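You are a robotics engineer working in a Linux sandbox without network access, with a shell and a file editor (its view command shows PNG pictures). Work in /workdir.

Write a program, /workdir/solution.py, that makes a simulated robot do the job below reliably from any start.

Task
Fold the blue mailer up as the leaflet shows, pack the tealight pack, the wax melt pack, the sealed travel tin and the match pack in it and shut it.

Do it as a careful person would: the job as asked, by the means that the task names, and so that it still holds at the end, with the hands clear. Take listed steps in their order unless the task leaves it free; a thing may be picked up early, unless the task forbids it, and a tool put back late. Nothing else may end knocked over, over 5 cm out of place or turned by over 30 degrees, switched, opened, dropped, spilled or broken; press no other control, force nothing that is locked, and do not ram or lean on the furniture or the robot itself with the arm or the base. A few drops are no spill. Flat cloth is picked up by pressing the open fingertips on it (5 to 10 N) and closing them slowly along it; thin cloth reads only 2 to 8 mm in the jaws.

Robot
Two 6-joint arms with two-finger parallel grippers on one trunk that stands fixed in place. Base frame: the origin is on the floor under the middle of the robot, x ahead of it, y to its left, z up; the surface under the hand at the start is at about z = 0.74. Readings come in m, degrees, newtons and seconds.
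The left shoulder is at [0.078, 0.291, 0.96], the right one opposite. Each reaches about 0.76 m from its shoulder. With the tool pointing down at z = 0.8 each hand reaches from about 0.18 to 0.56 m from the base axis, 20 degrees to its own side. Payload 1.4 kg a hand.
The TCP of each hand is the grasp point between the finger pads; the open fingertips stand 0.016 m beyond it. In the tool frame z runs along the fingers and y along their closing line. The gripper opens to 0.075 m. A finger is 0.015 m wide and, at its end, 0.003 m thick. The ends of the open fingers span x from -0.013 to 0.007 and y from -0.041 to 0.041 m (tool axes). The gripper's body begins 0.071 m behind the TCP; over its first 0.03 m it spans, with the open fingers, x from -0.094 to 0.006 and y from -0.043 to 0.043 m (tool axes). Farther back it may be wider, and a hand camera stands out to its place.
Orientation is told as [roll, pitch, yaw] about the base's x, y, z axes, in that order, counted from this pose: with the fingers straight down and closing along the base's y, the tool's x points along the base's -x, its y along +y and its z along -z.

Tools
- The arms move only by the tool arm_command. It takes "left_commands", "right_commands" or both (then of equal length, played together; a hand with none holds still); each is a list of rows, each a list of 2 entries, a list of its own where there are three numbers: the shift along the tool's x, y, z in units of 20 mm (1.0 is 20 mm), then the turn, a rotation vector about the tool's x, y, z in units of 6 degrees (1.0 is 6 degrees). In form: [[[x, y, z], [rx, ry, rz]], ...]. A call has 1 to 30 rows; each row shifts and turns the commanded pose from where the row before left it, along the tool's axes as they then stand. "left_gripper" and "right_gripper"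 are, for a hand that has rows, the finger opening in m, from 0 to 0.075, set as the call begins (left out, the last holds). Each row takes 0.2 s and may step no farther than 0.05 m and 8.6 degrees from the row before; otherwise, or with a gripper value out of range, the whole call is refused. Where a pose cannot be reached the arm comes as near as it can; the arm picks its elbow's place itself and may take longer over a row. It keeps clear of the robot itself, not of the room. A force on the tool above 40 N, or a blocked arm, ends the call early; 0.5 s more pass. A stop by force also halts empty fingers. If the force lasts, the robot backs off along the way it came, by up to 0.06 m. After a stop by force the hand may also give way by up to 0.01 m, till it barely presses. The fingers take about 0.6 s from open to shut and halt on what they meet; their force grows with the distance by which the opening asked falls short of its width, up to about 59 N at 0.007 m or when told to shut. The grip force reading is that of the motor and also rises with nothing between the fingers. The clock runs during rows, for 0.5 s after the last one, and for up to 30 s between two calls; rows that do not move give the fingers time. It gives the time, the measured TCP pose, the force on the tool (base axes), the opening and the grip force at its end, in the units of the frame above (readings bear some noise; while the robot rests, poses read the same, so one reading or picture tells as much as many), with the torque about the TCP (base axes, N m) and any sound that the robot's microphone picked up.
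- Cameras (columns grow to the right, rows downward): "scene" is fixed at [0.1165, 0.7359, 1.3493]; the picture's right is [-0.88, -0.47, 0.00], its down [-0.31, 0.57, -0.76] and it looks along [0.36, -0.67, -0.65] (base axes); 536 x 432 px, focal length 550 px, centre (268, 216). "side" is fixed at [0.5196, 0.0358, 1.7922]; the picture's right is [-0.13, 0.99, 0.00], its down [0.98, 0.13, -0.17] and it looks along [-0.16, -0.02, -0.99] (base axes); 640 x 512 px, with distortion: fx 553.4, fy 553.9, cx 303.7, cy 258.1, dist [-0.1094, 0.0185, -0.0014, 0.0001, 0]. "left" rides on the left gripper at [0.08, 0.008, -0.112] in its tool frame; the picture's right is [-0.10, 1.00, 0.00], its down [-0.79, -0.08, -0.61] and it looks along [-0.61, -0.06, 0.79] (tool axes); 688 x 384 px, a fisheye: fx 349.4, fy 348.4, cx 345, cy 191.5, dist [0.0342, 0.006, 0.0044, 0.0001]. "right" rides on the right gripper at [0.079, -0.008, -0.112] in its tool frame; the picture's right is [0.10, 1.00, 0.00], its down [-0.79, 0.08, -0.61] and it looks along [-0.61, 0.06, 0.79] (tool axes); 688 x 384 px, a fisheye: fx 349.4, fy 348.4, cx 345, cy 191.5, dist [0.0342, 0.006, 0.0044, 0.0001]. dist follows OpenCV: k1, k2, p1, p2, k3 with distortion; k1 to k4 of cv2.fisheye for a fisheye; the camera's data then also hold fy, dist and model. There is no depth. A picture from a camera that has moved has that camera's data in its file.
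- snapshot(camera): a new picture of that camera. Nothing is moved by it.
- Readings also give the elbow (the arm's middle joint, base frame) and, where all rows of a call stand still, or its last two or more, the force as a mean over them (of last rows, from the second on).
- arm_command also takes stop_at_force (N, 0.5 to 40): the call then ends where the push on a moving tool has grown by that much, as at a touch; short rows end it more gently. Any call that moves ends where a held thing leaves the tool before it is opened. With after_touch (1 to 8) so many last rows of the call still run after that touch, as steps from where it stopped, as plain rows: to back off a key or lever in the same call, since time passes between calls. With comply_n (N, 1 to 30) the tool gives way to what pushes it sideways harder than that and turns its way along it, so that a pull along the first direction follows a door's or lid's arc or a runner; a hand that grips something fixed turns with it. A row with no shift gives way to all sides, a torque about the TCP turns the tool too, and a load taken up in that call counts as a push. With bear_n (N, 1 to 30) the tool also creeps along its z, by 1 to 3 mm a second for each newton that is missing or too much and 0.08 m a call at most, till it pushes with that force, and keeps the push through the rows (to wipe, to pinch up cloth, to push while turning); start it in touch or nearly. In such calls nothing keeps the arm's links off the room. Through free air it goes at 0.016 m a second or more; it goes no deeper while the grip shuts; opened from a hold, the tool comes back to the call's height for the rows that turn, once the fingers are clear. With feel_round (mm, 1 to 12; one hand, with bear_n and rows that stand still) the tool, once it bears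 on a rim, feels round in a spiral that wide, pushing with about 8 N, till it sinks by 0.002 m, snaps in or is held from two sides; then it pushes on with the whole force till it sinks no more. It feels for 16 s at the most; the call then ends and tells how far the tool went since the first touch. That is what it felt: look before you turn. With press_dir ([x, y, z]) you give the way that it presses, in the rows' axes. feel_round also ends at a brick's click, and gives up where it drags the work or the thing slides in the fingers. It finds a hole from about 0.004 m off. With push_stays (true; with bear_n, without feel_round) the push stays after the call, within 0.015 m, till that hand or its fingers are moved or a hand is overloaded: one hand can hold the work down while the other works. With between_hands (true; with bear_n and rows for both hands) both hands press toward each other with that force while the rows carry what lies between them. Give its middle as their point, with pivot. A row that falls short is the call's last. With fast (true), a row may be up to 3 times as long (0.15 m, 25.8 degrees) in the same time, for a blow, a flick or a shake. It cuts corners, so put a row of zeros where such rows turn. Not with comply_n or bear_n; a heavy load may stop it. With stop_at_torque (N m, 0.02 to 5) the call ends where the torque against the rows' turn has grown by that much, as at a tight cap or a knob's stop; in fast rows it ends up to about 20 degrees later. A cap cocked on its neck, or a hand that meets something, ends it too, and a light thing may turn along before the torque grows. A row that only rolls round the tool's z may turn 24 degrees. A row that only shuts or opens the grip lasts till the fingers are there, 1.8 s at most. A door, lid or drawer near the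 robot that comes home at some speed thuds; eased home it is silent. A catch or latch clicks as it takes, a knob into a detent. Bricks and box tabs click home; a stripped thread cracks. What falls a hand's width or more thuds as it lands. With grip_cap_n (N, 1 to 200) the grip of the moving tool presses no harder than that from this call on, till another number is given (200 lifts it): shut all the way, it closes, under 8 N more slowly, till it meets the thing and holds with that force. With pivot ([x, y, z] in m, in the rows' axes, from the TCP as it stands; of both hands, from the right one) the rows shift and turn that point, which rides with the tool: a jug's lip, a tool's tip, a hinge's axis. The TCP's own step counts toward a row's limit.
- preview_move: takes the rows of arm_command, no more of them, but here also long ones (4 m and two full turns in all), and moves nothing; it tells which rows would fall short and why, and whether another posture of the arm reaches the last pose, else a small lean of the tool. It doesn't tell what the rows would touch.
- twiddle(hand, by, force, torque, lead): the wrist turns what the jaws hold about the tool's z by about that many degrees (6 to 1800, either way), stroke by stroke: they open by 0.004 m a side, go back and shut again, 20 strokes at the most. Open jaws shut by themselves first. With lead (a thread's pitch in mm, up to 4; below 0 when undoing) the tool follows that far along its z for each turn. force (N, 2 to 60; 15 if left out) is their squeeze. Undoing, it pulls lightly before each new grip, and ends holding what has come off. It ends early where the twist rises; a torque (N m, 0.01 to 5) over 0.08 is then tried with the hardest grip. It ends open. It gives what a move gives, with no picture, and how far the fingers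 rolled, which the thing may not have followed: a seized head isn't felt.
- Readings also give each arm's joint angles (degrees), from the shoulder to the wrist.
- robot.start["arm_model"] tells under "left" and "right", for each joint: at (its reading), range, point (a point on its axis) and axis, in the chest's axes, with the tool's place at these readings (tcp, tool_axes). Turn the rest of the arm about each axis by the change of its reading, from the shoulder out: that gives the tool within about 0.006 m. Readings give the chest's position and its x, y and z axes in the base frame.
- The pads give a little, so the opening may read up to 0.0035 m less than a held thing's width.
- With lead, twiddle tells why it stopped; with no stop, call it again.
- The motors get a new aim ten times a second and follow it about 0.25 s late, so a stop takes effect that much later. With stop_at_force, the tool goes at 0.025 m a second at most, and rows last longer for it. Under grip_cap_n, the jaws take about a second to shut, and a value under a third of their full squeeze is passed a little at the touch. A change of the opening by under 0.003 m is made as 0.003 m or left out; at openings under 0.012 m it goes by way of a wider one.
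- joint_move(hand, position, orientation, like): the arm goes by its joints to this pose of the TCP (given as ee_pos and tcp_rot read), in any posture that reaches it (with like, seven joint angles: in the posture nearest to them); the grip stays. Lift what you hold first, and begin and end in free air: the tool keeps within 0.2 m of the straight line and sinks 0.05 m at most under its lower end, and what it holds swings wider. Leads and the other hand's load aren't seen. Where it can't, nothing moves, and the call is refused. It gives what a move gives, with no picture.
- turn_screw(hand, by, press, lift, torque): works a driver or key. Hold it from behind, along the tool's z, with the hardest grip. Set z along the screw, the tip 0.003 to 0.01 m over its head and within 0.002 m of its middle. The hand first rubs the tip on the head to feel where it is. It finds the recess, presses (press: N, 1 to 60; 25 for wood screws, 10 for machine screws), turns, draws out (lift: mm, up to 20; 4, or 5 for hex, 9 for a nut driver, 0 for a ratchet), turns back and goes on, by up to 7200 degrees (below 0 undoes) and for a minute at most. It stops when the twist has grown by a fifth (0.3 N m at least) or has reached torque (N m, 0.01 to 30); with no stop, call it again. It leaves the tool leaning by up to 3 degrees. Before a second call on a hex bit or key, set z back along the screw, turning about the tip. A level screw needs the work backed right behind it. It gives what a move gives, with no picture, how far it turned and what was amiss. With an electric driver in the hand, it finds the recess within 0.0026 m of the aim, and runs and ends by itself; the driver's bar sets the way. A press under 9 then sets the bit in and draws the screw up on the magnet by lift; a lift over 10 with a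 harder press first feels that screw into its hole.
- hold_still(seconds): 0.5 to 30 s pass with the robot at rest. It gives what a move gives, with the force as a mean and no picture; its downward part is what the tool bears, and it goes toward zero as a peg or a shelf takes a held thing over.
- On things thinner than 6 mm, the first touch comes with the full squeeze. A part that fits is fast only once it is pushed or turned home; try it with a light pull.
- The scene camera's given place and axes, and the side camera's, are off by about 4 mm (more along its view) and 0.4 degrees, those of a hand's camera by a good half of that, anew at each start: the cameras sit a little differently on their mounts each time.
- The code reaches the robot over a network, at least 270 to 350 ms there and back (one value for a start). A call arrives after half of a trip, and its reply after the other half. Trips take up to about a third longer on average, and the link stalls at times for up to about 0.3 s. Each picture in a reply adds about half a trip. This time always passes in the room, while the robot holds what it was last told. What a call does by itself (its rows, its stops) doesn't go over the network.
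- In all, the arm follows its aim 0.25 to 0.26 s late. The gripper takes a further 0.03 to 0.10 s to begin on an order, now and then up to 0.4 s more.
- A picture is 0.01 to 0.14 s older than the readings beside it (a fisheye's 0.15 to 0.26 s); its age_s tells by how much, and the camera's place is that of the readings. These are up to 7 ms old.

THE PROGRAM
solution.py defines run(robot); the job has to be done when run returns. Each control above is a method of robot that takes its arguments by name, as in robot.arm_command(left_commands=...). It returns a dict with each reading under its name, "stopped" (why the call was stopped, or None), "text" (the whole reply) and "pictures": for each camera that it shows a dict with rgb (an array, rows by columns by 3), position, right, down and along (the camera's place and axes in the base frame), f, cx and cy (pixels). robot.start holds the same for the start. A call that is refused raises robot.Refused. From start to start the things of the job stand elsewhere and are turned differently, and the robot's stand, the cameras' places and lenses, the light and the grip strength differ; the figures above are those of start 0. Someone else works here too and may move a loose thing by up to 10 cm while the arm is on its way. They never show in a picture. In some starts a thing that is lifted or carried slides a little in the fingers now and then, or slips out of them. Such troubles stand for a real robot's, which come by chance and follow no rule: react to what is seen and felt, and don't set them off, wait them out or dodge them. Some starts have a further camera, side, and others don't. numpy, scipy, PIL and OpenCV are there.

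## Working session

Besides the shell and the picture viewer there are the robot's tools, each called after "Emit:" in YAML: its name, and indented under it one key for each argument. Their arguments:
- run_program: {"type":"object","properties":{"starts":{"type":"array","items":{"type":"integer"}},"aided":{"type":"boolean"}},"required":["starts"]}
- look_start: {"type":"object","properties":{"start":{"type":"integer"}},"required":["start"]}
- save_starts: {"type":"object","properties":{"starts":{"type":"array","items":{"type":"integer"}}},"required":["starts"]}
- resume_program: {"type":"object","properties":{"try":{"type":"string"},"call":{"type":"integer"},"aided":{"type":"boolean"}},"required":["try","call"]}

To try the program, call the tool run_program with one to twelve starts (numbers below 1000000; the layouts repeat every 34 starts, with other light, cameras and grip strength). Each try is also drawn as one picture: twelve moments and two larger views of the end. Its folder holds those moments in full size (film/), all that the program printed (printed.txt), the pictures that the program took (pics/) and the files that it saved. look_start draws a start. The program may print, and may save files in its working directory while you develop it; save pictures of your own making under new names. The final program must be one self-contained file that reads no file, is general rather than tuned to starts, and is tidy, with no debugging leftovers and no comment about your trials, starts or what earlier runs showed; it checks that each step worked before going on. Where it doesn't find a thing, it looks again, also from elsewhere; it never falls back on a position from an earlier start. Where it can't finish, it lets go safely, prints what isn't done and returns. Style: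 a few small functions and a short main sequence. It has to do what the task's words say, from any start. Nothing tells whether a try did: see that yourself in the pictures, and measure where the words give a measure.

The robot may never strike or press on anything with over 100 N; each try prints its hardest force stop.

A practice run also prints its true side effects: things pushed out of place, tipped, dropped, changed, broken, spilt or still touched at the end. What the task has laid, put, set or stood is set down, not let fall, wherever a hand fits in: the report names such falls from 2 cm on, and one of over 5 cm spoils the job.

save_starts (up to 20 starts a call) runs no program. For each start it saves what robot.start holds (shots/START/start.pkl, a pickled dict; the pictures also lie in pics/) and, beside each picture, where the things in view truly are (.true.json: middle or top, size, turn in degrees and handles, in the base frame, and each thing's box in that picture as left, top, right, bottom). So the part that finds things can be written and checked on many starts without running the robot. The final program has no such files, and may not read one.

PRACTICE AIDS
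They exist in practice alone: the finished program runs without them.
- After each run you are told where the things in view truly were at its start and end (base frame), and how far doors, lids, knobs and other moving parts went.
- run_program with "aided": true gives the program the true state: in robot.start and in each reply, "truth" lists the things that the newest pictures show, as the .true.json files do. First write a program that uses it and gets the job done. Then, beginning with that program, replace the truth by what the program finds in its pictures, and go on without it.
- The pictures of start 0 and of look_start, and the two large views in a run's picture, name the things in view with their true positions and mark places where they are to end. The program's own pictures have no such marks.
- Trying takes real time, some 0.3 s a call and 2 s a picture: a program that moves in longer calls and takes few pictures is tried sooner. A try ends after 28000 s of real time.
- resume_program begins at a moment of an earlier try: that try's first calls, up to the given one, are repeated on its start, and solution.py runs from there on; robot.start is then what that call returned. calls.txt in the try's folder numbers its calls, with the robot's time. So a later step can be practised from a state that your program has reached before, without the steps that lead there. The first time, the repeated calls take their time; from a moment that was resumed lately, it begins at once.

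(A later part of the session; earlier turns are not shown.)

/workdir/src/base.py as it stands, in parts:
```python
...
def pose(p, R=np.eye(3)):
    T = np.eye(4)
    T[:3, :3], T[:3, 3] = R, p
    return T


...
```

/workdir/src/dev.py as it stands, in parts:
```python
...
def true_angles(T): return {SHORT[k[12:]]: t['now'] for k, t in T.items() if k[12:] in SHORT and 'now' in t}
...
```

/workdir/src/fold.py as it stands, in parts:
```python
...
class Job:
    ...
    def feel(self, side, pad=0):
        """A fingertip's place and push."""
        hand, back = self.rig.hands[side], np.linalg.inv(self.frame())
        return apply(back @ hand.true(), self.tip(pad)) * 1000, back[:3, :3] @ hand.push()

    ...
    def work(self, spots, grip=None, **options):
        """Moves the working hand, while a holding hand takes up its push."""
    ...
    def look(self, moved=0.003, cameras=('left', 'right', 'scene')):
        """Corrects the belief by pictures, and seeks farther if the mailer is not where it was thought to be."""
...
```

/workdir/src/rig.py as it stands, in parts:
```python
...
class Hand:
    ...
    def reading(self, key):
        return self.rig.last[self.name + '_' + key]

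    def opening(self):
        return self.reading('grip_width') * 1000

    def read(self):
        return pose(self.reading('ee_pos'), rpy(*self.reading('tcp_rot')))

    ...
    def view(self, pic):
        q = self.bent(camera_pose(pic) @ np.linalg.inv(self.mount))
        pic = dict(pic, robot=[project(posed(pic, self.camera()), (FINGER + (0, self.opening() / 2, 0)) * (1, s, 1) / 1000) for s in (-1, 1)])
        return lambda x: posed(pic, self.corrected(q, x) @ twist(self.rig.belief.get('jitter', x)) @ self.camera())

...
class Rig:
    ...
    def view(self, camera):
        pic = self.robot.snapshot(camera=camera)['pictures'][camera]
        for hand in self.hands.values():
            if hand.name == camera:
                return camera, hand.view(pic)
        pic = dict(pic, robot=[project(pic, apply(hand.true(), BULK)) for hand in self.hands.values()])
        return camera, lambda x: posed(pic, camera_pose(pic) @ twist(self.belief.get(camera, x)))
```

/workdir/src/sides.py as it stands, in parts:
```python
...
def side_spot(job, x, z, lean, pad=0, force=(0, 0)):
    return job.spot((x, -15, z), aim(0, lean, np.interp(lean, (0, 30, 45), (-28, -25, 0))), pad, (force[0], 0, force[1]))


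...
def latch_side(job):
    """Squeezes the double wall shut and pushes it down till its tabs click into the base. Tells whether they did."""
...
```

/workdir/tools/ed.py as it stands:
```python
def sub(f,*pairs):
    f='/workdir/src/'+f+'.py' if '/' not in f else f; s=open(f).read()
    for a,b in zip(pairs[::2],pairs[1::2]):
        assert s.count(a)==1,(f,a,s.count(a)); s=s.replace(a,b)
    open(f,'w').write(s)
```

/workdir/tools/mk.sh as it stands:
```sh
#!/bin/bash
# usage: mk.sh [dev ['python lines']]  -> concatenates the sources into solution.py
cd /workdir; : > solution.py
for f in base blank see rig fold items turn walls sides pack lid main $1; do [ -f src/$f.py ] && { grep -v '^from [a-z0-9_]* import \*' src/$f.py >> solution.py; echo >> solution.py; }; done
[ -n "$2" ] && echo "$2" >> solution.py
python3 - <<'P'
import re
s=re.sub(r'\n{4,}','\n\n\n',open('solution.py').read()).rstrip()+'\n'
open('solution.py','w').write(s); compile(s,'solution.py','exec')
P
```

```bash
cd /workdir && tools/mk.sh; cat src/fold.py
```

```text
from rig import *

X, Y, Z = np.eye(3)
SIGN = {'L': -1, 'R': 1}
OTHER = {'L': 'R', 'R': 'L'}
PARK = {'L': pose([0.28, 0.33, 0.93], DOWN), 'R': pose([0.28, -0.33, 0.93], DOWN)}
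TIP = np.array([0.001, 0.0, 0.0153])
TRAVEL = dict(step=0.035, deg=8)
HAND_BOXES = np.array([((-28, -45, -4), (8, 45, 17)), ((-50, -53, -28), (8, 53, -4)), ((-72, -60, -50), (8, 60, -28)),
                       ((-94, -66, -200), (8, 66, -50)), ((0, -20, -138), (102, 20, -105))]) / 1000


def aim(spin=0, out=0, back=0):
    """A hand's axes in the mailer's frame: fingers down and closing along x, camera in front;
    then spun about z, and its body leant toward +y (back) and +x (out)."""
    return turn(Y, out) @ turn(X, -back) @ turn(Z, spin) @ np.array([[0, -1, 0], [-1, 0, 0], [0, 0, -1.0]])


def raised(T, mm):
    return pose(mm / 1000 * Z) @ T


class Arc:
    """The way of a fingertip that rides at a point of a panel while a crease turns."""

    def __init__(self, job, crease, point, axes, panel=None, pad=0, **bent):
        self.job, self.crease, self.point, self.axes, self.pad = job, crease, point, axes, pad
        self.panel, self.bent = panel or crease, bent

    def at(self, angle):
        return self.job.on_panel(self.panel, self.point, **self.bent, **{self.crease: angle})

    def spoke(self, angle):
        return (self.at(angle) - self.at(angle + 180)) / 2

    def spot(self, angle, across=0.0, along=0.0, shift=(0, 0, 0)):
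        force = across * unit(self.spoke(angle + 90)) - along * unit(self.spoke(angle))
        axes = self.axes(angle) if callable(self.axes) else self.axes
        return self.job.spot(self.at(angle) + shift, axes, self.pad, force)

    def felt(self, near):
        """The angle at which the fingertip stands, and how hard it turns the panel."""
        tip, force = self.job.feel(self.job.worker, self.pad)
        d = tip - self.at(near) + self.spoke(near)
        angle = near + np.degrees(np.arctan2(d @ self.spoke(near + 90), d @ self.spoke(near)))
        return angle, force @ unit(self.spoke(angle + 90))


class Job:
    """Two-handed work in the mailer's frame (mm), which may be mirrored in x."""

    def __init__(self, rig):
        self.rig, self.belief, self.holding, self.braced = rig, rig.belief, None, False
        self.items, self.room, self.carried = {}, None, None
        self.rolled, self.latched, self.packed, self.folded = set(), set(), set(), set()
        self.sides('R')

    def sides(self, worker, mirror=None):
        self.worker, self.helper, self.mirror = worker, OTHER[worker], mirror or SIGN[worker]

    def frame(self):
        return self.belief.place() @ np.diag([self.mirror, 1, 1, 1])

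    def name(self, panel):
        """The panel's full name; of a pair, the one on the +x side."""
        return panel if panel in PANELS else panel + 'LR'[self.mirror > 0]

    def angle(self, panel):
        return self.belief.angles()[self.name(panel)]

    def expect(self, spread=3.0, **angles):
        for panel, angle in angles.items():
            self.belief.reset(self.name(panel), angle, spread)

    def doubt(self, spread, *panels):
        for panel in panels:
            self.belief.loosen(self.name(panel), spread)

    def on_panel(self, panel, point, **bent):
        angles = {**self.belief.angles(), **{self.name(k): v for k, v in bent.items()}}
        flip = np.array([self.mirror, 1, 1])
        return flip * apply(panel_pose(self.name(panel), angles), flip * point / 1000) * 1000

    def tip(self, pad):
        """A point of the fingertips in the tool's frame: pad is its offset along the closing line, or (toward the camera, that)."""
        x, y = pad if isinstance(pad, tuple) else (0, pad)
        return TIP + np.array([x, self.mirror * y, 0]) / 1000

    def spot(self, point, axes, pad=0, force=(0, 0, 0)):
        """Pose, force and contact point of a hand whose fingertip is at point."""
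        M = self.frame()
        P, R = apply(M, np.divide(point, 1000)), M[:3, :3] @ axes @ np.diag([1, self.mirror, 1])
        return pose(P - R @ self.tip(pad), R), M[:3, :3] @ force, P

    def feel(self, side, pad=0):
        """A fingertip's place and push."""
        hand, back = self.rig.hands[side], np.linalg.inv(self.frame())
        return apply(back @ hand.true(), self.tip(pad)) * 1000, back[:3, :3] @ hand.push()

    def lag(self, spot):
        """How far the working hand has stayed from a spot."""
        return apart(self.rig.hands[self.worker].true(), spot[0])[0] * 1000

    def help(self, spots, grip=None, **options):
        self.rig.move(**{self.helper: spots}, grip=None if grip is None else {self.helper: grip}, **options)

    def work(self, spots, grip=None, **options):
        """Moves the working hand, while a holding hand takes up its push."""
        paths = {self.worker: spots}
        if self.holding:
            T, press, P = self.holding
            if self.braced:
                paths[self.helper] = [(T, press, P, -force, point) for _, force, point in spots]
            else:
                extra = [0.5 * F * (1, 1, 0) + max(0, np.linalg.norm([*F[:2], max(F[2], 0)]) + 0.6 * min(F[2], 0)) * Z for _, F, _ in spots]
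                paths[self.helper] = [(T, press - more, P) for more in extra]
        self.rig.move(**paths, grip=None if grip is None else {self.worker: grip}, **options)

    def hover(self, point, axes, grip):
        """Brings the helping hand to a point by the mailer, and follows if a look shows that to have moved."""
        for _ in range(3):
            goal = self.spot(point, axes)[0]
            far = apart(self.rig.hands[self.helper].true(), goal)[0] > 0.2
            self.help(self.way_round(self.helper, goal) if far else [goal], grip=grip, **TRAVEL)
            self.look(0.006)
            if apart(goal, self.spot(point, axes)[0])[0] < 0.018:
                return

    def hold(self, point, axes, press=7, above=70):
        """Pins the mailer to the table with the helping hand's closed fingertips."""
        p = np.array([*point, 4.0])
        self.hover(p + above * Z, axes, 0)
        self.holding = self.spot(p, axes, force=-press * Z)
        self.help([self.spot(p + 10 * Z, axes), self.spot(p, axes), self.holding], step=0.012)

    def pinch(self, point, axes, above=60):
        """Takes the front wall from above with the helping hand, whose jaws open the wider the farther it leans out."""
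        self.hover(np.add(point, above * Z), axes, 40)
        lean = np.clip(6 * self.rig.mishaps - 60 - self.on_panel('front', (0, -116, 0))[1], 0, 34)
        self.help([self.spot(np.add(point, (0, -lean / 2, up)), axes) for up in (above, 0)], grip=40 + lean, step=0.015)
        self.holding = self.spot(point, axes)
        self.help([self.holding], grip=0, wait=3)
        self.check_pinch(self.helper, 'front')
        self.expect(front=90)

    def check_pinch(self, side, panel):
        if not 1.2 < self.rig.hands[side].opening() < 4:
            self.doubt(10, panel)
            raise Failed('the %s is not between the fingers' % panel)

    def bear(self, press):
        """Presses the pinched mailer down."""
        T, _, P = self.holding
        self.holding = T, -press * Z, P
        self.help([T, self.holding], step=0.012)

    def heel(self, degrees):
        """Lifts the pinched mailer's +x side, about the far end of its other side flap."""
        M, foot, R = self.frame(), -0.2 * X, turn(Y, -degrees)
        self.help([self.holding[0], M @ pose(foot - R @ foot, R) @ np.linalg.inv(M) @ self.holding[0]], step=0.012)

    def let_go(self, above=70, grip=None):
        T, self.holding, self.braced = self.holding[0], None, False
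        if grip:
            self.help([T], step=0.012)
            self.help([T], grip=grip, wait=2)
        self.help([T, raised(T, above)], step=0.015)

    def sweep(self, arc, start, end, across, along=0.0, stride=20, limit=26):
        """Turns a panel along an arc, pushing as hard as it proves to need."""
        aimed = reached = start
        for _ in range(int((end - start) / stride) + 14):
            goal = min(end, aimed + stride, reached + stride + 5)
            self.work([arc.spot(a, across, along) for a in np.linspace(aimed, goal, 2 + int(abs(goal - aimed) / 15))[1:]], step=0.008)
            aimed = goal
            reached, felt = arc.felt(aimed)
            self.expect(**{arc.crease: reached})
            if aimed == end and (reached > end - 1.5 or across == limit):
                break
            across = min(limit, max(felt, across + 0.2 * np.radians(aimed - reached) * np.linalg.norm(arc.spoke(aimed))))
        if reached < end - 16:
            raise Failed('the %s does not fold' % arc.crease)

    def look(self, moved=0.003, cameras=('left', 'right', 'scene')):
        """Corrects the belief by pictures, and seeks farther if the mailer is not where it was thought to be."""
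        views = [self.rig.view(camera) for camera in cameras]
        for hand in NAME.values():
            self.belief.loosen(hand, [0] * 6 + [0.001] * 3 + [0.003] * 3)
        belief, fits = self.belief, []
        before = belief.x, belief.cov
        for spread in (moved, 0.035, 0.015):
            belief.x, belief.cov = before[0].copy(), before[1].copy()
            if len(fits) == 2:
                place = find_mailer([view(belief.x) for _, view in views], belief.angles())
                belief.reset('place', belief.get('place') if place is None else place, 0.001)
            belief.loosen('place', (spread, spread, min(8 * spread, 0.2)))
            matched = belief.update(views)
            fits.append((belief.agreement(views) - 0.03 * len(fits), belief.x, belief.cov))
            if not moved or (matched > 60 and fits[-1][0] > 0.88):
                break
        agreement, belief.x, belief.cov = max(fits, key=lambda fit: fit[0])
        if agreement < 0.7:
            raise Failed('the mailer does not look as it should')
        return views

    def clearances(self, poses):
        """How far an open hand keeps from the standing parts of the mailer, at each of the poses."""
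        rim = carried(self.belief.frames()[RIM_PANEL], RIM_POINT)
        points = np.vstack([rim, (rim + [rim[RIM_PANEL == k].mean(0) for k in RIM_PANEL]) / 2])
        points = points[points[:, 2] > TABLE + 0.015]
        local = np.array([apply(np.linalg.inv(T), points) for T in poses])[:, :, None]
        return np.linalg.norm(local - np.clip(local, HAND_BOXES[:, 0], HAND_BOXES[:, 1]), axis=3).min((1, 2), initial=1.0)

    def way_round(self, side, T):
        """A hand's way to T through free air, which swings out to its own side, goes over the top or passes in front where the mailer is in between."""
        def wide(A):
            return pose(-SIGN[side] * max(0, 0.28 + SIGN[side] * A[1, 3]) * Y) @ A

        def high(A):
            return pose(max(0, 1.02 - A[2, 3]) * Z) @ A

        def near(A):
            return pose([min(0, 0.25 - A[0, 3]), 0, max(0, 0.95 - A[2, 3])]) @ A

        def along(way):
            return [blend(A, B, s) for A, B in zip([start] + way, way) for s in np.linspace(0, 1, 2 + int(max(np.divide(apart(A, B), (0.015, 15)))))]
        hand = self.rig.hands[side]
        start = hand.true()
        ways = [[T], [wide(start), T], [wide(T), T], [wide(start), wide(T), T]]
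        ways += [[by(start), by(T), T] for by in (high, near) if hand.reaches(by(start)) and hand.reaches(by(T))]
        ways.sort(key=lambda way: np.sum(np.maximum(0, 0.04 - self.clearances(along(way))) ** 2) + 2e-4 * len(way))
        return next((way for way in ways if all(hand.kin.ik(A)[1] > 0 for A in along(way)[1:-1])), ways[0])

    def fly(self, goals, grip=None):
        self.rig.move(**{side: self.way_round(side, T) for side, T in goals.items()}, grip=None if grip is None else dict.fromkeys(goals, grip), **TRAVEL)

    def park(self, sides='LR'):
        self.fly({side: PARK[side] for side in sides})

    def withdraw(self):
        """Lets go of everything, draws both hands back along their fingers and parks them."""
        self.holding, self.braced, self.carried = None, False, None
        busy = [side for side in (self.worker, self.helper) if apart(self.rig.hands[side].read(), PARK[side])[0] > 0.06]
        for side in busy:
            hand = self.rig.hands[side]
            T = hand.read()
            back = T @ pose(-0.07 * Z)
            for path, options in (([T], {}), ([T], dict(grip={side: hand.opening() + 18}, grip_cap_n=200)), ([back, raised(back, np.clip(980 - 1000 * back[2, 3], 0, 60))], {})):
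                with suppress(Failed):
                    self.rig.send({side: path}, step=0.012, wait=2, **options)
        for side in (self.worker, self.helper):
            with suppress(Failed):
                self.park(side)
            self.rig.jump(side, PARK[side])
```

```bash
cd /workdir && cat src/rig.py
```

```text
from see import *

SPRING = np.array([80, 80, 80, 10, 10, 10.0])
FLEX = np.array([0.31, 0.07, 0.03, 0.04, 0.1, 0.11])
APEX = np.array([[0.007, -0.0385, 0.0133], [0.007, 0.0385, 0.0133]])
HULL = np.array([(x, y, z) for x in (-94, 7) for y in (-45, 45) for z in (-71, -100)] + [(x, y, z) for x in (70, 102) for y in (-20, 20) for z in (-105, -135)]) / 1000
OPEN_HULL = np.vstack([HULL, [(x, y, -0.055) for x in (-0.08, 0.007) for y in (-0.067, 0.067)]])
FINGER = np.array([(x, y, z) for z, slant, thick in ((17, -7, 3), (-30, -52, 17), (-75, -94, 32)) for x in (slant, 8) for y in (-1, thick)])
BULK = np.array([(x, y, z) for z, half in ((17, 45), (-60, 100), (-280, 100)) for x in (-half, half) for y in (-half, half)]) / 1000
NAME = {'L': 'left', 'R': 'right'}
FOLDS = list(PANELS)


class Failed(Exception):
    """A step has not worked."""


class Belief:
    """A Gaussian over the arms' and cameras' errors, the mailer's place and its fold angles."""
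    ARM = [0.05] * 6 + [0.004] * 3 + [0.008] * 3
    CAMERA = [0.004, 0.004, 0.007] + [0.007] * 3
    PARTS = dict(place=[0.02, 0.02, 0.1], **{name: [0.05] for name in FOLDS},
                 left=ARM, right=ARM, scene=CAMERA, side=CAMERA, jitter=[0.0006] * 3 + [0.002] * 3)
    COARSE = np.array([0.005, 0.005, 0.04] + [3.5] * len(FOLDS) + [0.03] * 42)

    def __init__(self):
        ends = np.cumsum([len(v) for v in self.PARTS.values()])
        self.index = {k: np.arange(e - len(v), e) for (k, v), e in zip(self.PARTS.items(), ends)}
        self.x = np.zeros(ends[-1])
        self.cov = np.diag(np.concatenate(list(self.PARTS.values())) ** 2)

    def get(self, name, x=None):
        return (self.x if x is None else x)[self.index[name]]

    def reset(self, name, value, spread):
        i = self.index[name]
        self.x[i], self.cov[i], self.cov[:, i] = value, 0, 0
        self.cov[i, i] = np.square(spread)

    def loosen(self, name, spread):
        i = self.index[name]
        self.cov[i, i] += np.square(spread)

    def place(self, x=None):
        return lying(self.get('place', x))

    def angles(self, x=None):
        return {name: float(self.get(name, x)[0]) for name in FOLDS}

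    def frames(self, x=None):
        return frames_of(self.place(x), self.angles(x))

    def settle(self, views, free, spread):
        """A coarse fit, by silhouettes, of what is too uncertain for its edges to be found."""
        maps, steps = [card_map(view(self.x)) for _, view in views], np.eye(len(self.x))[free] * spread

        def score(z):
            x = self.x + z @ steps
            frames = self.frames(x)
            return sum(cover(view(x), shown, frames) for (_, view), shown in zip(views, maps)) / 40 - z @ z / 2
        z = np.zeros(len(free))
        for way in np.eye(len(free)):
            z = max((z + way * v for v in np.linspace(-3, 3, 13)), key=score)
        return self.x + climb(score, z, np.full(len(free), 0.4), 2)[1] @ steps

    def update(self, views, reaches=(14, 8, 4, 2)):
        """Fits the belief to views: (camera, function from the state to the posed picture). Gives the count of matched edge points."""
        self.reset('jitter', 0, self.PARTS['jitter'])
        sigma = np.sqrt(np.diag(self.cov))
        parts = {camera for camera, _ in views} | {'jitter', 'place'} | {f for f in FOLDS if sigma[self.index[f]] > 0.1}
        active = np.sort(np.concatenate([self.index[k] for k in parts]))
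        prior = np.linalg.inv(self.cov / np.outer(sigma, sigma))
        alone = sigma / np.sqrt(np.diag(prior))
        free = active[alone[active] > self.COARSE[active]]
        x = self.settle(views, free, alone) if len(free) else self.x.copy()
        for reach in reaches:
            frames = self.frames(x)
            found = [(view, find_edges(view(x), frames, reach)) for _, view in views]
            found = [(view, e) for view, e in found if e]
            if not found:
                return 0

            def misfit(x):
                frames = self.frames(x)
                return np.concatenate([edge_misfit(view(x), frames, e) for view, e in found])
            r0, x0 = misfit(x), x.copy()
            J = np.zeros((len(r0), len(x)))
            for i in active:
                J[:, i] = (misfit(x + np.eye(len(x))[i] * sigma[i] * 0.01) - r0) * 100
            for scale in np.geomspace(reach / 2, max(0.5, reach / 8), 8):
                r = r0 + J @ ((x - x0) / sigma)
                w = 0.25 / (1 + (r / scale) ** 2) ** 2 / max(1, scale) ** 2
                H = J.T @ (J * w[:, None]) + prior
                x = x - sigma * np.linalg.solve(H, J.T @ (w * r) + prior @ ((x - self.x) / sigma))
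        self.x, self.cov = x, np.linalg.inv(H) * np.outer(sigma, sigma)
        return int((abs(misfit(x)) < 1.2).sum())

    def agreement(self, views):
        """The share of the mailer's silhouette that shows blue, less the share that shows the table."""
        pics, frames = [view(self.x) for _, view in views], self.frames()
        maps = [card_map(pic) for pic in pics]
        return sum(cover(p, m, frames) for p, m in zip(pics, maps)) / (sum(cover(p, abs(m), frames) for p, m in zip(pics, maps)) + 1)


class Hand:
    """One arm: turns true poses and forces into commands, and readings into true poses and forces."""

    def __init__(self, rig, side):
        start = rig.robot.start
        self.rig, self.name = rig, NAME[side]
        self.kin = Kin(start['arm_model'][self.name], np.array(start['chest position']))
        self.cmd = self.read()
        self.mount = np.linalg.inv(self.cmd) @ camera_pose(start['pictures'][self.name])
        self.shift = np.zeros(3)

    def reading(self, key):
        return self.rig.last[self.name + '_' + key]

    def opening(self):
        return self.reading('grip_width') * 1000

    def read(self):
        return pose(self.reading('ee_pos'), rpy(*self.reading('tcp_rot')))

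    def solve(self, T):
        q, room = self.kin.ik(T, np.radians(self.reading('joint angles'))[[0, 1, 3, 4, 5, 6]])
        if room < -20 and apart(self.kin.fk(q)[0], T)[0] > 0.004:
            raise Failed('the %s hand cannot reach that far' % self.name)
        return q

    def reaches(self, T, hull=OPEN_HULL, spare=0.0):
        """Whether the arm can stand at T, with some room to its joints' ends, to its full stretch and to the robot's body."""
        spare += 0.006 * self.rig.mishaps
        hull, farther = apply(T, hull) - spare, pose((0.015 + spare) * unit(T[:3, 3] - self.kin.point[0])) @ T
        return ((hull[:, 0] > 0.175) | (hull[:, 2] > 0.888)).all() and self.kin.ik(T)[1] > 8 and self.kin.ik(farther)[1] > 0

    def bent(self, read):
        q = self.solve(read)
        return q + FLEX * (q - self.solve(self.cmd))

    def corrected(self, q, x=None):
        e = self.rig.belief.get(self.name, x)
        T = self.kin.fk(q + e[:6])[0]
        return pose(T[:3, 3] + e[6:9], cv2.Rodrigues(e[9:])[0] @ T[:3, :3])

    def true(self):
        return self.corrected(self.bent(self.read()))

    def command(self, T, *loads):
        """The command under which the tool stands at T while it exerts the loads: force, point, force, point ..."""
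        e = self.rig.belief.get(self.name)
        q = self.solve(pose(T[:3, 3] - e[6:9], cv2.Rodrigues(-e[9:])[0] @ T[:3, :3]))
        wrench = sum((np.r_[force, np.cross(point - T[:3, 3], force)] for force, point in zip(loads[::2], loads[1::2])), np.zeros(6))
        sprung = self.kin.jac(q)[1].T @ wrench / SPRING
        sprung /= max(1, np.degrees(abs(sprung).max()) / 12.3)
        return self.kin.fk(q - e[:6] + (1 + FLEX) * sprung)[0]

    def push(self):
        """The force that the fingertips exert, from how far the joints are sprung."""
        q = self.solve(self.read())
        T, J = self.kin.jac(q)
        A = J[:3].T + np.cross(J[3:].T, T[:3, :3] @ [0, 0, 0.015])
        return np.linalg.lstsq(A / SPRING[:, None], self.solve(self.cmd) - q, rcond=None)[0]

    def camera(self):
        """The hand camera's pose, counted from where the fingertips have been seen to be."""
        return pose(-self.shift) @ self.mount

    def view(self, pic):
        q = self.bent(camera_pose(pic) @ np.linalg.inv(self.mount))
        pic = dict(pic, robot=[project(posed(pic, self.camera()), (FINGER + (0, self.opening() / 2, 0)) * (1, s, 1) / 1000) for s in (-1, 1)])
        return lambda x: posed(pic, self.corrected(q, x) @ twist(self.rig.belief.get('jitter', x)) @ self.camera())

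    def tip_shift(self, pic):
        """Where the open fingertips stand in the hand camera's picture, as a shift of the tool."""
        pic = posed(pic, self.mount)
        tips = [find_tip(pic, uv) for uv in project(pic, APEX)]
        if any(t is None for t in tips):
            return None
        fit = least_squares(lambda m: (project(pic, APEX + m / 1000) - tips).ravel(), np.zeros(3))
        return fit.x / 1000 if abs(fit.fun).max() < 1.5 else None


class Rig:
    """Both arms and the cameras."""

    def __init__(self, robot):
        self.robot, self.last, self.belief = robot, robot.start, Belief()
        self.clicks = self.mishaps = 0
        self.hands = {side: Hand(self, side) for side in 'LR'}
        self.fixed = [camera for camera in ('scene', 'side') if camera in robot.start['pictures']]

    def play(self, ways, grip, options):
        """One call along commanded poses. If card or an item slips from the jaws, it goes on from there."""
        call = dict(options)
        for side, way in ways.items():
            steps = [np.linalg.inv(A) @ B for A, B in zip([self.hands[side].cmd] + way, way)]
            call[NAME[side] + '_commands'] = [[(D[:3, 3] / 0.02).tolist(), (np.degrees(rotvec(D[:3, :3])) / 6).tolist()] for D in steps]
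            if side in grip:
                call[NAME[side] + '_gripper'] = float(np.clip(grip[side] / 1000, 0, 0.075))
        self.last = self.robot.arm_command(**call)
        stopped = self.last['stopped']
        self.clicks += sum(line.count('click') for line in self.last['text'].split('\n') if line.startswith('heard'))
        short = [side for side in ways if NAME[side] + ' hand out of reach' in self.last['text']]
        for side, way in ways.items():
            self.hands[side].cmd = self.hands[side].read() if stopped or side in short else way[-1]
        if stopped and 'left the tool' in stopped:
            row = int(re.search(r'\d+', stopped).group())
            self.send({side: way[row - 1:] for side, way in ways.items()}, grip=grip)
        elif stopped or short:
            raise Failed(stopped or 'a hand could not get to its place')

    def send(self, paths, step=0.02, deg=6.0, grip=None, wait=0, **options):
        """Plays the commanded poses of both hands together, in rows of at most step and deg; grip is in mm."""
        grip = grip or {}
        paths = {h: [self.hands[h].cmd] + paths.get(h, []) for h in {*paths, *grip}}
        n = max(2, *map(len, paths.values()))
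        paths = {h: p + p[-1:] * (n - len(p)) for h, p in paths.items()}
        ways = {h: [] for h in paths}
        for i in range(1, n):
            gaps = [apart(p[i - 1], p[i]) for p in paths.values()]
            k = max(1, *(int(np.ceil(max(d / step, a / deg) - 1e-6)) for d, a in gaps))
            for h, p in paths.items():
                ways[h] += [blend(p[i - 1], p[i], (j + 1) / k) for j in range(k)]
        ways = {h: w + w[-1:] * wait for h, w in ways.items()}
        for first in range(0, max(map(len, ways.values())), 30):
            self.play({h: way[first:first + 30] for h, way in ways.items()}, grip, options)

    def move(self, **options):
        """Moves the hands (L=, R=) through true poses; a tuple adds the force to push with there."""
        paths = {h: options.pop(h) for h in 'LR' if h in options}
        paths = {h: p if isinstance(p, list) else [p] for h, p in paths.items()}
        self.send({h: [self.hands[h].command(*(a if isinstance(a, tuple) else (a,))) for a in p] for h, p in paths.items()}, **options)

    def pause(self, seconds):
        self.last = self.robot.hold_still(seconds=seconds)

    def jump(self, side, T):
        """Goes to T by the joints, which also puts an end to any doubt about the commanded pose."""
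        hand = self.hands[side]
        angles = Rot.from_matrix(T[:3, :3] @ DOWN).as_euler('xyz', degrees=True)
        self.last = self.robot.joint_move(hand=hand.name, position=T[:3, 3].tolist(), orientation=angles.tolist())
        hand.cmd = hand.read() if self.last['stopped'] else T

    def view(self, camera):
        pic = self.robot.snapshot(camera=camera)['pictures'][camera]
        for hand in self.hands.values():
            if hand.name == camera:
                return camera, hand.view(pic)
        pic = dict(pic, robot=[project(pic, apply(hand.true(), BULK)) for hand in self.hands.values()])
        return camera, lambda x: posed(pic, camera_pose(pic) @ twist(self.belief.get(camera, x)))
```

```bash
cd /workdir && python3 - <<'E'
import sys; sys.path.insert(0,'tools')
from ed import sub
sub('dev',"retry = False; cams","retry = False; graft = False; cams")
sub('dev',"""    print('resumed', S['k']""","""    if DEV.graft:
        d = dict(L=(ee - S['ee'])[:3], R=(ee - S['ee'])[3:]); print('graft', d)
        for h in d: rig.hands[h].cmd = pose(d[h]) @ rig.hands[h].cmd
        if job.holding: T, F, P = job.holding; job.holding = pose(d[job.helper]) @ T, F, P + d[job.helper]; rig.belief.x[:2] += d[job.helper][:2]
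    print('resumed', S['k']""")
E
cat tools/mk.sh; cat > /tmp/e128.py <<'E'
def angles(job, tag, cams=('side', 'left')):
    for c in cams: job.rig.view(c)
    A = true_angles(DEV.fresh); DEV.fresh = {}; w = job.worker; p, F = job.feel(w)
    print(tag, [A.get(k + w) for k in ('outer', 'top', 'inner', 'bear', 'fear')], A.get('back'), p.round(), F.round(1), job.rig.hands[w].opening(), job.rig.hands[w].reading('finger_force'), job.rig.clicks)
def exp(job):
    job.look(0.005); angles(job, 'rolled')
    for stage in ((55, 63, 28), (54, 56, 21), (53, 50, 15), (52, 44, 10), (52, 38, 5), (52, 30, 0)):
        job.work([side_spot(job, *stage, 23, (0, -3))], grip=46, step=0.008); angles(job, stage)
DEV.experiment = exp; DEV.graft = True; DEV.resume = '096_start128'; DEV.call = 259
E
tools/mk.sh dev "$(cat /tmp/e128.py)"; tail -12 solution.py
```

```text
#!/bin/bash
# usage: mk.sh [dev ['python lines']]  -> concatenates the sources into solution.py
cd /workdir; : > solution.py
for f in base blank see rig fold items turn walls sides pack lid main $1; do [ -f src/$f.py ] && { grep -v '^from [a-z0-9_]* import \*' src/$f.py >> solution.py; echo >> solution.py; }; done
[ -n "$2" ] && echo "$2" >> solution.py
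python3 - <<'P'
import re
s=re.sub(r'\n{4,}','\n\n\n',open('solution.py').read()).rstrip()+'\n'
open('solution.py','w').write(s); compile(s,'solution.py','exec')
P
    print('END', job.rig.last['clock']); peek(job, 'end')
run = dev_run

def angles(job, tag, cams=('side', 'left')):
    for c in cams: job.rig.view(c)
    A = true_angles(DEV.fresh); DEV.fresh = {}; w = job.worker; p, F = job.feel(w)
    print(tag, [A.get(k + w) for k in ('outer', 'top', 'inner', 'bear', 'fear')], A.get('back'), p.round(), F.round(1), job.rig.hands[w].opening(), job.rig.hands[w].reading('finger_force'), job.rig.clicks)
def exp(job):
    job.look(0.005); angles(job, 'rolled')
    for stage in ((55, 63, 28), (54, 56, 21), (53, 50, 15), (52, 44, 10), (52, 38, 5), (52, 30, 0)):
        job.work([side_spot(job, *stage, 23, (0, -3))], grip=46, step=0.008); angles(job, stage)
DEV.experiment = exp; DEV.graft = True; DEV.resume = '096_start128'; DEV.call = 259
```

Emit:
resume_program:
  try: "095_start128"
  call: 258
  aided: true

```text
start 128: the program ran to its end; ended at 504 s after 26 calls; force stops 0; side effects: sampler box front is still touched; sampler box right side is still touched; sampler box right inner is still touched; picture: runs/100_start128/film.png
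truly, at the start (base frame, m): blue mailer middle [0.469, -0.128, 0.741], turned -142.0 degrees; tealight pack middle [0.427, 0.141, 0.749], turned -77.0 degrees; blue mailer inside top [0.471, -0.131, 0.743], turned -142.0 degrees; wax melt pack middle [0.62, 0.143, 0.749], turned -128.0 degrees; sealed travel tin middle [0.395, -0.505, 0.75], turned -86.0 degrees; match pack middle [0.541, -0.435, 0.748], turned -177.0 degrees; blue mailer right inner wall middle [0.321, -0.242, 0.741], turned to 0.0 degrees (shut 90.0, open 0.0); blue mailer right wall top middle [0.346, -0.223, 0.741], turned to 0.0 degrees (shut 90.0, open 0.0); blue mailer right back ear middle [0.43, -0.267, 0.741], turned to 0.0 degrees (shut 90.0, open 0.0); blue mailer right outer wall middle [0.372, -0.203, 0.741], turned to -0.0 degrees (shut 90.0, open 0.0); blue mailer right lid wing middle [0.494, -0.33, 0.741], turned to 0.0 degrees (shut 90.0, open 0.0); blue mailer right front ear middle [0.324, -0.13, 0.741], turned to -0.0 degrees (shut 90.0, open 0.0); blue mailer back wall middle [0.523, -0.198, 0.741], turned to -0.0 degrees (shut 90.0, open 0.0); blue mailer lid middle [0.575, -0.266, 0.741], turned to -0.0 degrees (shut 90.0, open 0.0); blue mailer front wall middle [0.415, -0.059, 0.741], turned to 0.0 degrees (shut 90.0, open 0.0); blue mailer tuck flap middle [0.626, -0.332, 0.741], turned to -0.0 degrees (shut 90.0, open 0.0)
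truly, at the end (base frame, m): blue mailer middle [0.426, 0.006, 0.741], turned -90.0 degrees; tealight pack middle [0.315, 0.303, 0.749], turned 0.0 degrees; wax melt pack middle [0.429, 0.305, 0.749], turned -179.0 degrees; sealed travel tin middle [0.395, -0.505, 0.75], turned -86.0 degrees; match pack middle [0.541, -0.435, 0.748], turned -177.0 degrees; blue mailer right inner wall middle [0.426, -0.064, 0.78], turned to 59.3 degrees (shut 90.0, open 0.0); blue mailer right front ear middle [0.394, -0.082, 0.769], turned to 94.4 degrees (shut 90.0, open 0.0); blue mailer right outer wall middle [0.426, -0.089, 0.771], turned to 87.1 degrees (shut 90.0, open 0.0); blue mailer right wall top middle [0.426, -0.087, 0.8], turned to 80.5 degrees (shut 90.0, open 0.0); blue mailer left front ear middle [0.393, 0.093, 0.769], turned to 96.2 degrees (shut 90.0, open 0.0); blue mailer front wall middle [0.368, 0.006, 0.77], turned to 91.4 degrees (shut 90.0, open 0.0); blue mailer left back ear middle [0.46, 0.092, 0.77], turned to 98.5 degrees (shut 90.0, open 0.0); blue mailer left outer wall middle [0.425, 0.129, 0.742], turned to 0.8 degrees (shut 90.0, open 0.0); blue mailer back wall middle [0.486, 0.006, 0.771], turned to 88.3 degrees (shut 90.0, open 0.0); blue mailer right lid wing middle [0.487, -0.097, 0.858], turned to 1.4 degrees (shut 90.0, open 0.0); blue mailer left wall top middle [0.425, 0.161, 0.742], turned to 1.3 degrees (shut 90.0, open 0.0)
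truly, parts that move: blue mailer right inner wall turns from 90 (shut) to 0 (open) degrees: 0 at the start, 0 to 59.3 on the way, 59.3 at the end; blue mailer right wall top turns from 90 (shut) to 0 (open) degrees: 0 at the start, 0 to 80.5 on the way, 80.5 at the end; blue mailer right back ear turns from 90 (shut) to 0 (open) degrees: 0 at the start, -45.1 to 172 on the way, 92 at the end; blue mailer right outer wall turns from 90 (shut) to 0 (open) degrees: -0 at the start, -0 to 90.6 on the way, 87.1 at the end; blue mailer right lid wing turns from 90 (shut) to 0 (open) degrees: 0 at the start, 0 to 3.8 on the way, 1.4 at the end; blue mailer right front ear turns from 90 (shut) to 0 (open) degrees: -0 at the start, -25.5 to 167.1 on the way, 94.4 at the end; blue mailer back wall turns from 90 (shut) to 0 (open) degrees: -0 at the start, -0 to 151.1 on the way, 88.3 at the end; blue mailer lid turns from 90 (shut) to 0 (open) degrees: -0 at the start, -15.6 to 43.9 on the way, 0.5 at the end
graft {'L': array([ 0.0021, -0.0008,  0.002 ]), 'R': array([-0.0012, -0.0028,  0.0029])}
resumed None 259 clock 487.7 480.6 ee off 0.0029
rolled [90.6, 51.2, 11.6, 98.9, 96.2] None [ 84. -17.  69.] [-1.3  0.7 -3. ] 46.5 0.0 0
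(55, 63, 28) [90.5, 64.2, 36.3, 98.9, 96.1] None [ 79. -17.  50.] [-0.6  1.  -3.9] 46.5 0.6 0
(54, 56, 21) [90.3, 66.2, 42.5, 98.9, 96.1] None [ 77. -15.  47.] [ 0.7  0.4 -3.3] 46.5 0.2 0
(53, 50, 15) [84.2, 73.7, 47.2, 96.4, 96.1] None [ 75. -13.  42.] [ 1.4 -0.1 -1.8] 45.900000000000006 3.8 0
(52, 44, 10) [85.4, 79.3, 47.4, 93.7, 96.1] None [ 76. -15.  37.] [ 1.2 -0.3 -1.3] 47.300000000000004 0.2 0
(52, 38, 5) [86.3, 79.9, 52.8, 92.7, 95.8] None [ 74. -15.  33.] [ 1.2 -0.5 -1. ] 44.2 0.2 0
(52, 30, 0) [87.1, 80.5, 59.3, 92.0, 94.5] 88.3 [ 74. -15.  27.] [ 0.9 -0.3 -1. ] 44.2 0.7 0
END 500.4
```

```bash
cd /workdir && cat > /tmp/e128b.py <<'E'
def angles(job, tag, cams=('side',)):
    for c in cams: job.rig.view(c)
    A = true_angles(DEV.fresh); DEV.fresh = {}; w = job.worker; p, F = job.feel(w, job.rig.hands[w].opening() / 2)
    print(tag, [A.get(k + w) for k in ('outer', 'top', 'inner', 'bear', 'fear')], A.get('back'), p.round(), F.round(1), round(job.rig.hands[w].opening(), 1), job.rig.hands[w].reading('finger_force'), job.rig.clicks)
DEV.graft = True; DEV.resume = '096_start128'; DEV.call = 259
E
cat /tmp/e128b.py - > /tmp/e.py <<'E'
def exp(job):
    job.look(0.005); C = ('side', 'left')
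    for x, z, lean, w, F in ((70, 70, 28, 30, (-2, -3)), (72, 62, 28, 26, (-2, -5)), (72, 58, 28, 26, (-2, -8)), (70, 52, 24, 28, (-2, -8)), (53, 50, 15, 46, (0, -3)), (52, 38, 5, 46, (0, -3)), (52, 30, 0, 46, (0, -3))):
        job.work([side_spot(job, x, z, lean, w / 2, F)], grip=w, step=0.008); angles(job, (x, z, w), C)
    print(latch_side(job), DEV.calls); angles(job, 'end', C)
DEV.experiment = exp
E
tools/mk.sh dev "$(cat /tmp/e.py)"
```

```text
(no output)
```

Emit:
resume_program:
  try: "095_start128"
  call: 258
  aided: true

```text
start 128: the program ran to its end; ended at 565 s after 54 calls; force stops 0; side effects: sampler box front is still touched; picture: runs/101_start128/film.png
truly, at the start (base frame, m): blue mailer middle [0.469, -0.128, 0.741], turned -142.0 degrees; tealight pack middle [0.427, 0.141, 0.749], turned -77.0 degrees; blue mailer inside top [0.471, -0.131, 0.743], turned -142.0 degrees; wax melt pack middle [0.62, 0.143, 0.749], turned -128.0 degrees; sealed travel tin middle [0.395, -0.505, 0.75], turned -86.0 degrees; match pack middle [0.541, -0.435, 0.748], turned -177.0 degrees; blue mailer right inner wall middle [0.321, -0.242, 0.741], turned to 0.0 degrees (shut 90.0, open 0.0); blue mailer right wall top middle [0.346, -0.223, 0.741], turned to 0.0 degrees (shut 90.0, open 0.0); blue mailer right back ear middle [0.43, -0.267, 0.741], turned to 0.0 degrees (shut 90.0, open 0.0); blue mailer right outer wall middle [0.372, -0.203, 0.741], turned to -0.0 degrees (shut 90.0, open 0.0); blue mailer right lid wing middle [0.494, -0.33, 0.741], turned to 0.0 degrees (shut 90.0, open 0.0); blue mailer right front ear middle [0.324, -0.13, 0.741], turned to -0.0 degrees (shut 90.0, open 0.0); blue mailer back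 wall middle [0.523, -0.198, 0.741], turned to -0.0 degrees (shut 90.0, open 0.0); blue mailer lid middle [0.575, -0.266, 0.741], turned to -0.0 degrees (shut 90.0, open 0.0); blue mailer front wall middle [0.415, -0.059, 0.741], turned to 0.0 degrees (shut 90.0, open 0.0); blue mailer tuck flap middle [0.626, -0.332, 0.741], turned to -0.0 degrees (shut 90.0, open 0.0)
truly, at the end (base frame, m): blue mailer middle [0.426, 0.006, 0.742], turned -90.0 degrees; tealight pack middle [0.315, 0.303, 0.749], turned 0.0 degrees; blue mailer inside top [0.43, 0.006, 0.743], turned -90.0 degrees; wax melt pack middle [0.429, 0.305, 0.749], turned -179.0 degrees; sealed travel tin middle [0.395, -0.505, 0.75], turned -86.0 degrees; match pack middle [0.541, -0.435, 0.748], turned -177.0 degrees; blue mailer left front ear middle [0.393, 0.093, 0.769], turned to 96.2 degrees (shut 90.0, open 0.0); blue mailer front wall middle [0.368, 0.006, 0.77], turned to 91.3 degrees (shut 90.0, open 0.0); blue mailer right inner wall middle [0.426, -0.095, 0.803], turned to 66.1 degrees (shut 90.0, open 0.0); blue mailer right wall top middle [0.426, -0.122, 0.791], turned to 43.0 degrees (shut 90.0, open 0.0); blue mailer right lid wing middle [0.491, -0.097, 0.858], turned to 1.3 degrees (shut 90.0, open 0.0); blue mailer right outer wall middle [0.426, -0.105, 0.765], turned to 52.2 degrees (shut 90.0, open 0.0); blue mailer right front ear middle [0.394, -0.084, 0.769], turned to 89.2 degrees (shut 90.0, open 0.0); blue mailer left outer wall middle [0.425, 0.129, 0.742], turned to 0.8 degrees (shut 90.0, open 0.0); blue mailer left back ear middle [0.461, 0.092, 0.771], turned to 98.5 degrees (shut 90.0, open 0.0); blue mailer right back ear middle [0.461, -0.084, 0.771], turned to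 89.1 degrees (shut 90.0, open 0.0)
truly, parts that move: blue mailer right inner wall turns from 90 (shut) to 0 (open) degrees: 0 at the start, 0 to 111.6 on the way, 66.1 at the end; blue mailer right wall top turns from 90 (shut) to 0 (open) degrees: 0 at the start, 0 to 76.9 on the way, 43 at the end; blue mailer right back ear turns from 90 (shut) to 0 (open) degrees: 0 at the start, 0 to 102.7 on the way, 89.1 at the end; blue mailer right outer wall turns from 90 (shut) to 0 (open) degrees: -0 at the start, -0 to 90.8 on the way, 52.2 at the end; blue mailer right lid wing turns from 90 (shut) to 0 (open) degrees: 0 at the start, 0 to 1.4 on the way, 1.3 at the end; blue mailer right front ear turns from 90 (shut) to 0 (open) degrees: -0 at the start, -0 to 102.5 on the way, 89.2 at the end; blue mailer back wall turns from 90 (shut) to 0 (open) degrees: -0 at the start, -0 to 87.8 on the way, 86.5 at the end; blue mailer lid turns from 90 (shut) to 0 (open) degrees: -0 at the start, -0 to -0 on the way, -0 at the end
graft {'L': array([ 0.0021, -0.0008,  0.002 ]), 'R': array([-0.0012, -0.0028,  0.0029])}
resumed None 259 clock 487.7 480.6 ee off 0.0029
(70, 70, 30) [90.6, 55.4, 10.2, 98.9, 97.1] None [ 66. -16.  76.] [-3.1  1.9 -6.1] 30.5 0.6 0
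(72, 62, 26) [90.7, 57.0, 8.8, 99.1, 98.9] None [ 71. -15.  74.] [ -5.8   4.  -12.7] 25.5 0.1 0
(72, 58, 26) [90.7, 57.1, 8.8, 99.5, 99.3] None [ 70. -15.  74.] [ -7.4   5.2 -18.1] 25.5 0.1 0
(70, 52, 28) [90.8, 59.9, 9.0, 102.7, 102.5] None [ 68. -14.  73.] [ -8.1   6.7 -21.4] 28.3 0.1 0
(53, 50, 46) [89.8, 66.9, 54.7, 98.9, 96.1] None [ 54. -18.  46.] [ 1.   0.3 -1.8] 46.2 0.0 0
(52, 38, 46) [89.5, 71.2, 60.1, 98.9, 96.1] 87.8 [ 51. -16.  35.] [ 1.4 -0.  -1.2] 46.2 0.3 0
(52, 30, 46) [89.4, 72.1, 66.4, 96.9, 96.1] 87.8 [ 50. -16.  26.] [ 1.6 -0.4 -0.4] 46.2 0.1 0
False 308
end [52.2, 43.0, 66.1, 89.1, 89.2] None [103. -13. 107.] [ 0.5 -0.9  3.2] 35.6 0.1 0
END 562.1
```

```bash
cd /workdir && tools/mk.sh && python3 - <<'E'
import glob,re,collections
C=collections.Counter(); rows=[]
for f in sorted(glob.glob('runs/0[6-9]*_start*/log.txt')):
    L=open(f).read().split('\n'); n=0; last=None; pre=[]
    for l in L:
        if re.search(r'/curl_side +\|',l): pre=[l]; n=0
        if re.search(r'/latch_side +\|',l): n+=1; pre.append(l)
        if 'heard' in l and 'click' in l and 'latch_side' in l and pre:
            k=(n-3)//4+1; C[k]+=1
            w='R' if float(re.search(r'\| L (-?\d+)',pre[0]).group(1))<0 else 'L'
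            g=lambda l:re.search(r'\| %s ([^|]*)'%w,l).group(1).strip()
            rows.append((k,(n-3)%4,f[5:-8],w,g(pre[0]),g(pre[1]))); pre=[]
print(C)
for r in sorted(rows)[:14]+sorted(rows)[-26:]: print(*r,sep=' | ')
E
```

```text
Counter({2: 171, 1: 29, 5: 12, 4: 5, 3: 4, 7: 1})
1 | 1 | 071_start0 | R | 73 -16 31 e -2 -1 1 F 0.5 0.3 -3.6 w46.3 | 80 -16 28 e 1 -1 4 F -0.7 1.1 -5.0 w31.4
1 | 2 | 061_start16 | R | 80 -16 25 e 1 -1 1 F -0.7 0.0 -3.1 w33.0 | 80 -18 13 e 0 -3 -1 F -0.1 -0.1 -3.9 w32.1
1 | 2 | 066_start13 | L | 76 -17 28 e -3 -2 4 F -0.6 1.4 -4.6 w32.3 | 76 -19 11 e -4 -4 -3 F 0.5 -0.3 -2.6 w32.3
1 | 2 | 066_start8 | R | 80 -14 29 e 1 1 5 F -0.1 1.3 -5.0 w29.9 | 78 -17 13 e -2 -2 -1 F 0.6 0.3 -3.8 w33.1
1 | 2 | 068_start3 | L | 73 -14 34 e -2 1 4 F 0.6 1.5 -4.7 w45.6 | 80 -13 30 e 1 2 6 F -0.9 2.1 -5.6 w31.5
1 | 2 | 068_start3 | R | 71 -13 32 e -4 2 2 F 1.4 0.3 -3.2 w46.2 | 79 -12 29 e -0 3 5 F -0.3 1.6 -4.9 w32.3
1 | 2 | 068_start7 | R | 71 -18 31 e -4 -3 1 F 1.1 0.3 -3.3 w46.2 | 79 -17 28 e -0 -2 4 F -0.5 1.3 -4.5 w32.0
1 | 2 | 068_start8 | L | 73 -14 33 e -2 1 3 F 0.5 0.5 -4.5 w46.3 | 80 -14 30 e 1 1 6 F -0.9 1.3 -5.9 w32.4
1 | 2 | 069_start15 | L | 71 -15 31 e -4 0 1 F 1.1 -0.2 -2.8 w46.2 | 78 -13 28 e -1 2 4 F -0.2 0.6 -4.0 w32.5
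1 | 2 | 069_start15 | R | 76 -17 28 e 1 -2 -2 F 0.6 -0.3 -2.2 w45.8 | 81 -16 27 e 2 -1 3 F -0.7 0.9 -4.1 w31.9
1 | 2 | 069_start25 | R | 73 -16 33 e -2 -1 3 F 0.8 0.6 -4.1 w45.5 | 82 -14 30 e 3 1 6 F -0.9 1.4 -5.7 w31.5
1 | 2 | 069_start27 | L | 73 -15 32 e -2 0 2 F 1.4 -0.2 -3.0 w46.5 | 80 -15 29 e 1 0 5 F -0.2 0.8 -4.6 w32.4
1 | 2 | 069_start27 | R | 75 -17 30 e -0 -2 0 F 1.2 0.5 -3.1 w46.5 | 82 -16 28 e 3 -1 4 F -0.3 1.7 -5.0 w29.9
1 | 2 | 069_start7 | L | 73 -16 31 e -2 -1 1 F 0.9 -0.0 -3.2 w46.6 | 81 -15 28 e 2 0 4 F -1.0 0.8 -4.6 w32.1
2 | 2 | 096_start128 | L | 73 -12 28 e -2 3 -2 F 1.0 -0.6 -1.0 w46.2 | 83 -12 23 e 4 3 -1 F -0.5 0.2 -1.6 w28.8
2 | 2 | 096_start128 | R | 70 -13 30 e -5 2 0 F 1.1 -0.1 -2.2 w46.5 | 79 -12 29 e 0 3 5 F -0.9 1.5 -4.8 w30.5
2 | 3 | 068_start11 | L | 72 -15 32 e -3 0 2 F 1.2 0.5 -3.1 w46.2 | 78 -15 29 e -1 0 5 F -0.4 1.2 -4.6 w32.4
2 | 3 | 078_start73 | R | 70 -16 31 e -5 -1 1 F 1.6 0.2 -2.7 w45.5 | 77 -15 28 e -2 0 4 F -0.2 1.0 -4.1 w31.9
3 | 2 | 086_start93 | L | 73 -17 30 e -2 -2 -0 F 0.8 -0.0 -2.5 w45.8 | 77 -17 28 e -2 -2 4 F -0.8 1.2 -4.7 w31.9
3 | 3 | 061_start16 | R | 91 -18 11 e 1 -3 -1 F 0.0 -0.1 -18.1 w9.2 | 91 -17 10 e 1 -2 -2 F -0.1 -0.8 1.2 w9.2
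3 | 3 | 061_start7 | R | 89 -17 11 e -1 -2 -1 F 0.7 0.3 0.3 w9.2 | 90 -17 11 e 0 -2 -1 F 0.3 0.3 -0.1 w35.0
3 | 3 | 066_start11 | L | 87 -16 8 e -3 -1 -4 F 0.8 -0.8 2.7 w9.2 | 89 -15 8 e -1 -0 -4 F 0.8 -0.8 2.8 w35.1
4 | 3 | 060_start7 | R | 88 -22 3 e -2 -7 -9 F 0.9 -0.7 -13.6 w9.4 | 90 -20 5 e -0 -5 -7 F 1.5 -1.5 4.1 w9.4
4 | 3 | 061_start5 | R | 87 -21 3 e -3 -6 -9 F 1.0 -1.4 -13.2 w9.4 | 88 -20 4 e -2 -5 -8 F 1.2 -1.5 4.9 w9.4
4 | 3 | 066_start13 | L | 86 -19 9 e -4 -4 -3 F 0.3 0.7 -16.4 w9.0 | 86 -18 11 e -4 -3 -1 F 0.2 -0.1 0.5 w9.0
4 | 3 | 066_start4 | L | 92 -22 4 e 2 -7 -8 F 0.4 -1.6 -14.9 w9.4 | 90 -22 3 e -0 -7 -9 F 0.6 -0.5 3.9 w9.4
4 | 3 | 066_start8 | R | 90 -17 12 e -0 -2 0 F 0.2 -0.3 -18.3 w9.2 | 89 -16 12 e -1 -1 -0 F 0.4 -0.0 0.3 w9.2
5 | 2 | 066_start12 | R | 90 -17 7 e -0 -2 -5 F -0.2 -1.0 -15.1 w9.3 | 90 -16 9 e -0 -1 -3 F 0.7 -1.2 2.3 w9.3
5 | 3 | 061_start0 | L | 90 -19 5 e -0 -4 -7 F 1.0 -1.8 -14.2 w9.3 | 90 -18 4 e -0 -3 -8 F 1.0 -1.6 4.8 w9.2
5 | 3 | 061_start10 | R | 90 -18 10 e -0 -3 -2 F -0.6 0.1 -18.0 w9.1 | 88 -18 10 e -2 -3 -2 F 0.0 0.3 0.3 w9.1
5 | 3 | 061_start14 | L | 86 -19 8 e -4 -4 -4 F 0.9 -0.3 -15.9 w9.1 | 85 -18 9 e -5 -3 -3 F 1.2 -0.9 2.4 w9.1
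5 | 3 | 061_start18 | L | 87 -20 8 e -3 -5 -4 F 0.6 -0.4 -16.2 w9.2 | 88 -17 7 e -2 -2 -5 F 1.0 -1.1 3.2 w9.2
5 | 3 | 061_start24 | L | 91 -17 11 e 1 -2 -1 F 0.3 -0.3 -17.7 w9.3 | 91 -16 11 e 1 -1 -1 F 0.2 0.0 0.6 w9.0
5 | 3 | 066_start1 | R | 91 -19 8 e 1 -4 -4 F 1.2 -1.4 -16.0 w9.3 | 91 -19 6 e 1 -4 -6 F 0.6 -0.7 3.2 w9.3
5 | 3 | 066_start2 | R | 92 -15 12 e 2 -0 -0 F -0.0 0.5 -18.0 w9.2 | 92 -14 12 e 2 1 -0 F -0.1 0.0 0.1 w9.2
5 | 3 | 066_start5 | R | 86 -21 3 e -4 -6 -9 F 0.9 -1.3 -13.4 w9.4 | 87 -20 4 e -3 -5 -8 F 1.2 -1.4 4.7 w9.4
5 | 3 | 066_start6 | L | 89 -18 7 e -1 -3 -5 F 0.3 0.5 -14.8 w9.2 | 92 -14 9 e 2 1 -3 F 1.2 -0.9 2.1 w9.2
5 | 3 | 066_start7 | R | 86 -19 4 e -4 -4 -8 F 0.6 -0.6 -13.8 w9.4 | 87 -17 6 e -3 -2 -6 F 1.0 -1.2 3.8 w9.2
5 | 3 | 066_start9 | R | 90 -19 6 e -0 -4 -6 F 0.9 -1.5 -15.0 w9.4 | 92 -18 5 e 2 -3 -7 F 0.3 -1.5 3.9 w9.4
7 | 0 | 061_start1 | R | 92 -18 5 e 2 -3 -7 F 1.3 -2.1 -14.1 w9.3 | 92 -17 3 e 2 -2 -9 F 0.9 -2.1 5.7 w9.3
```

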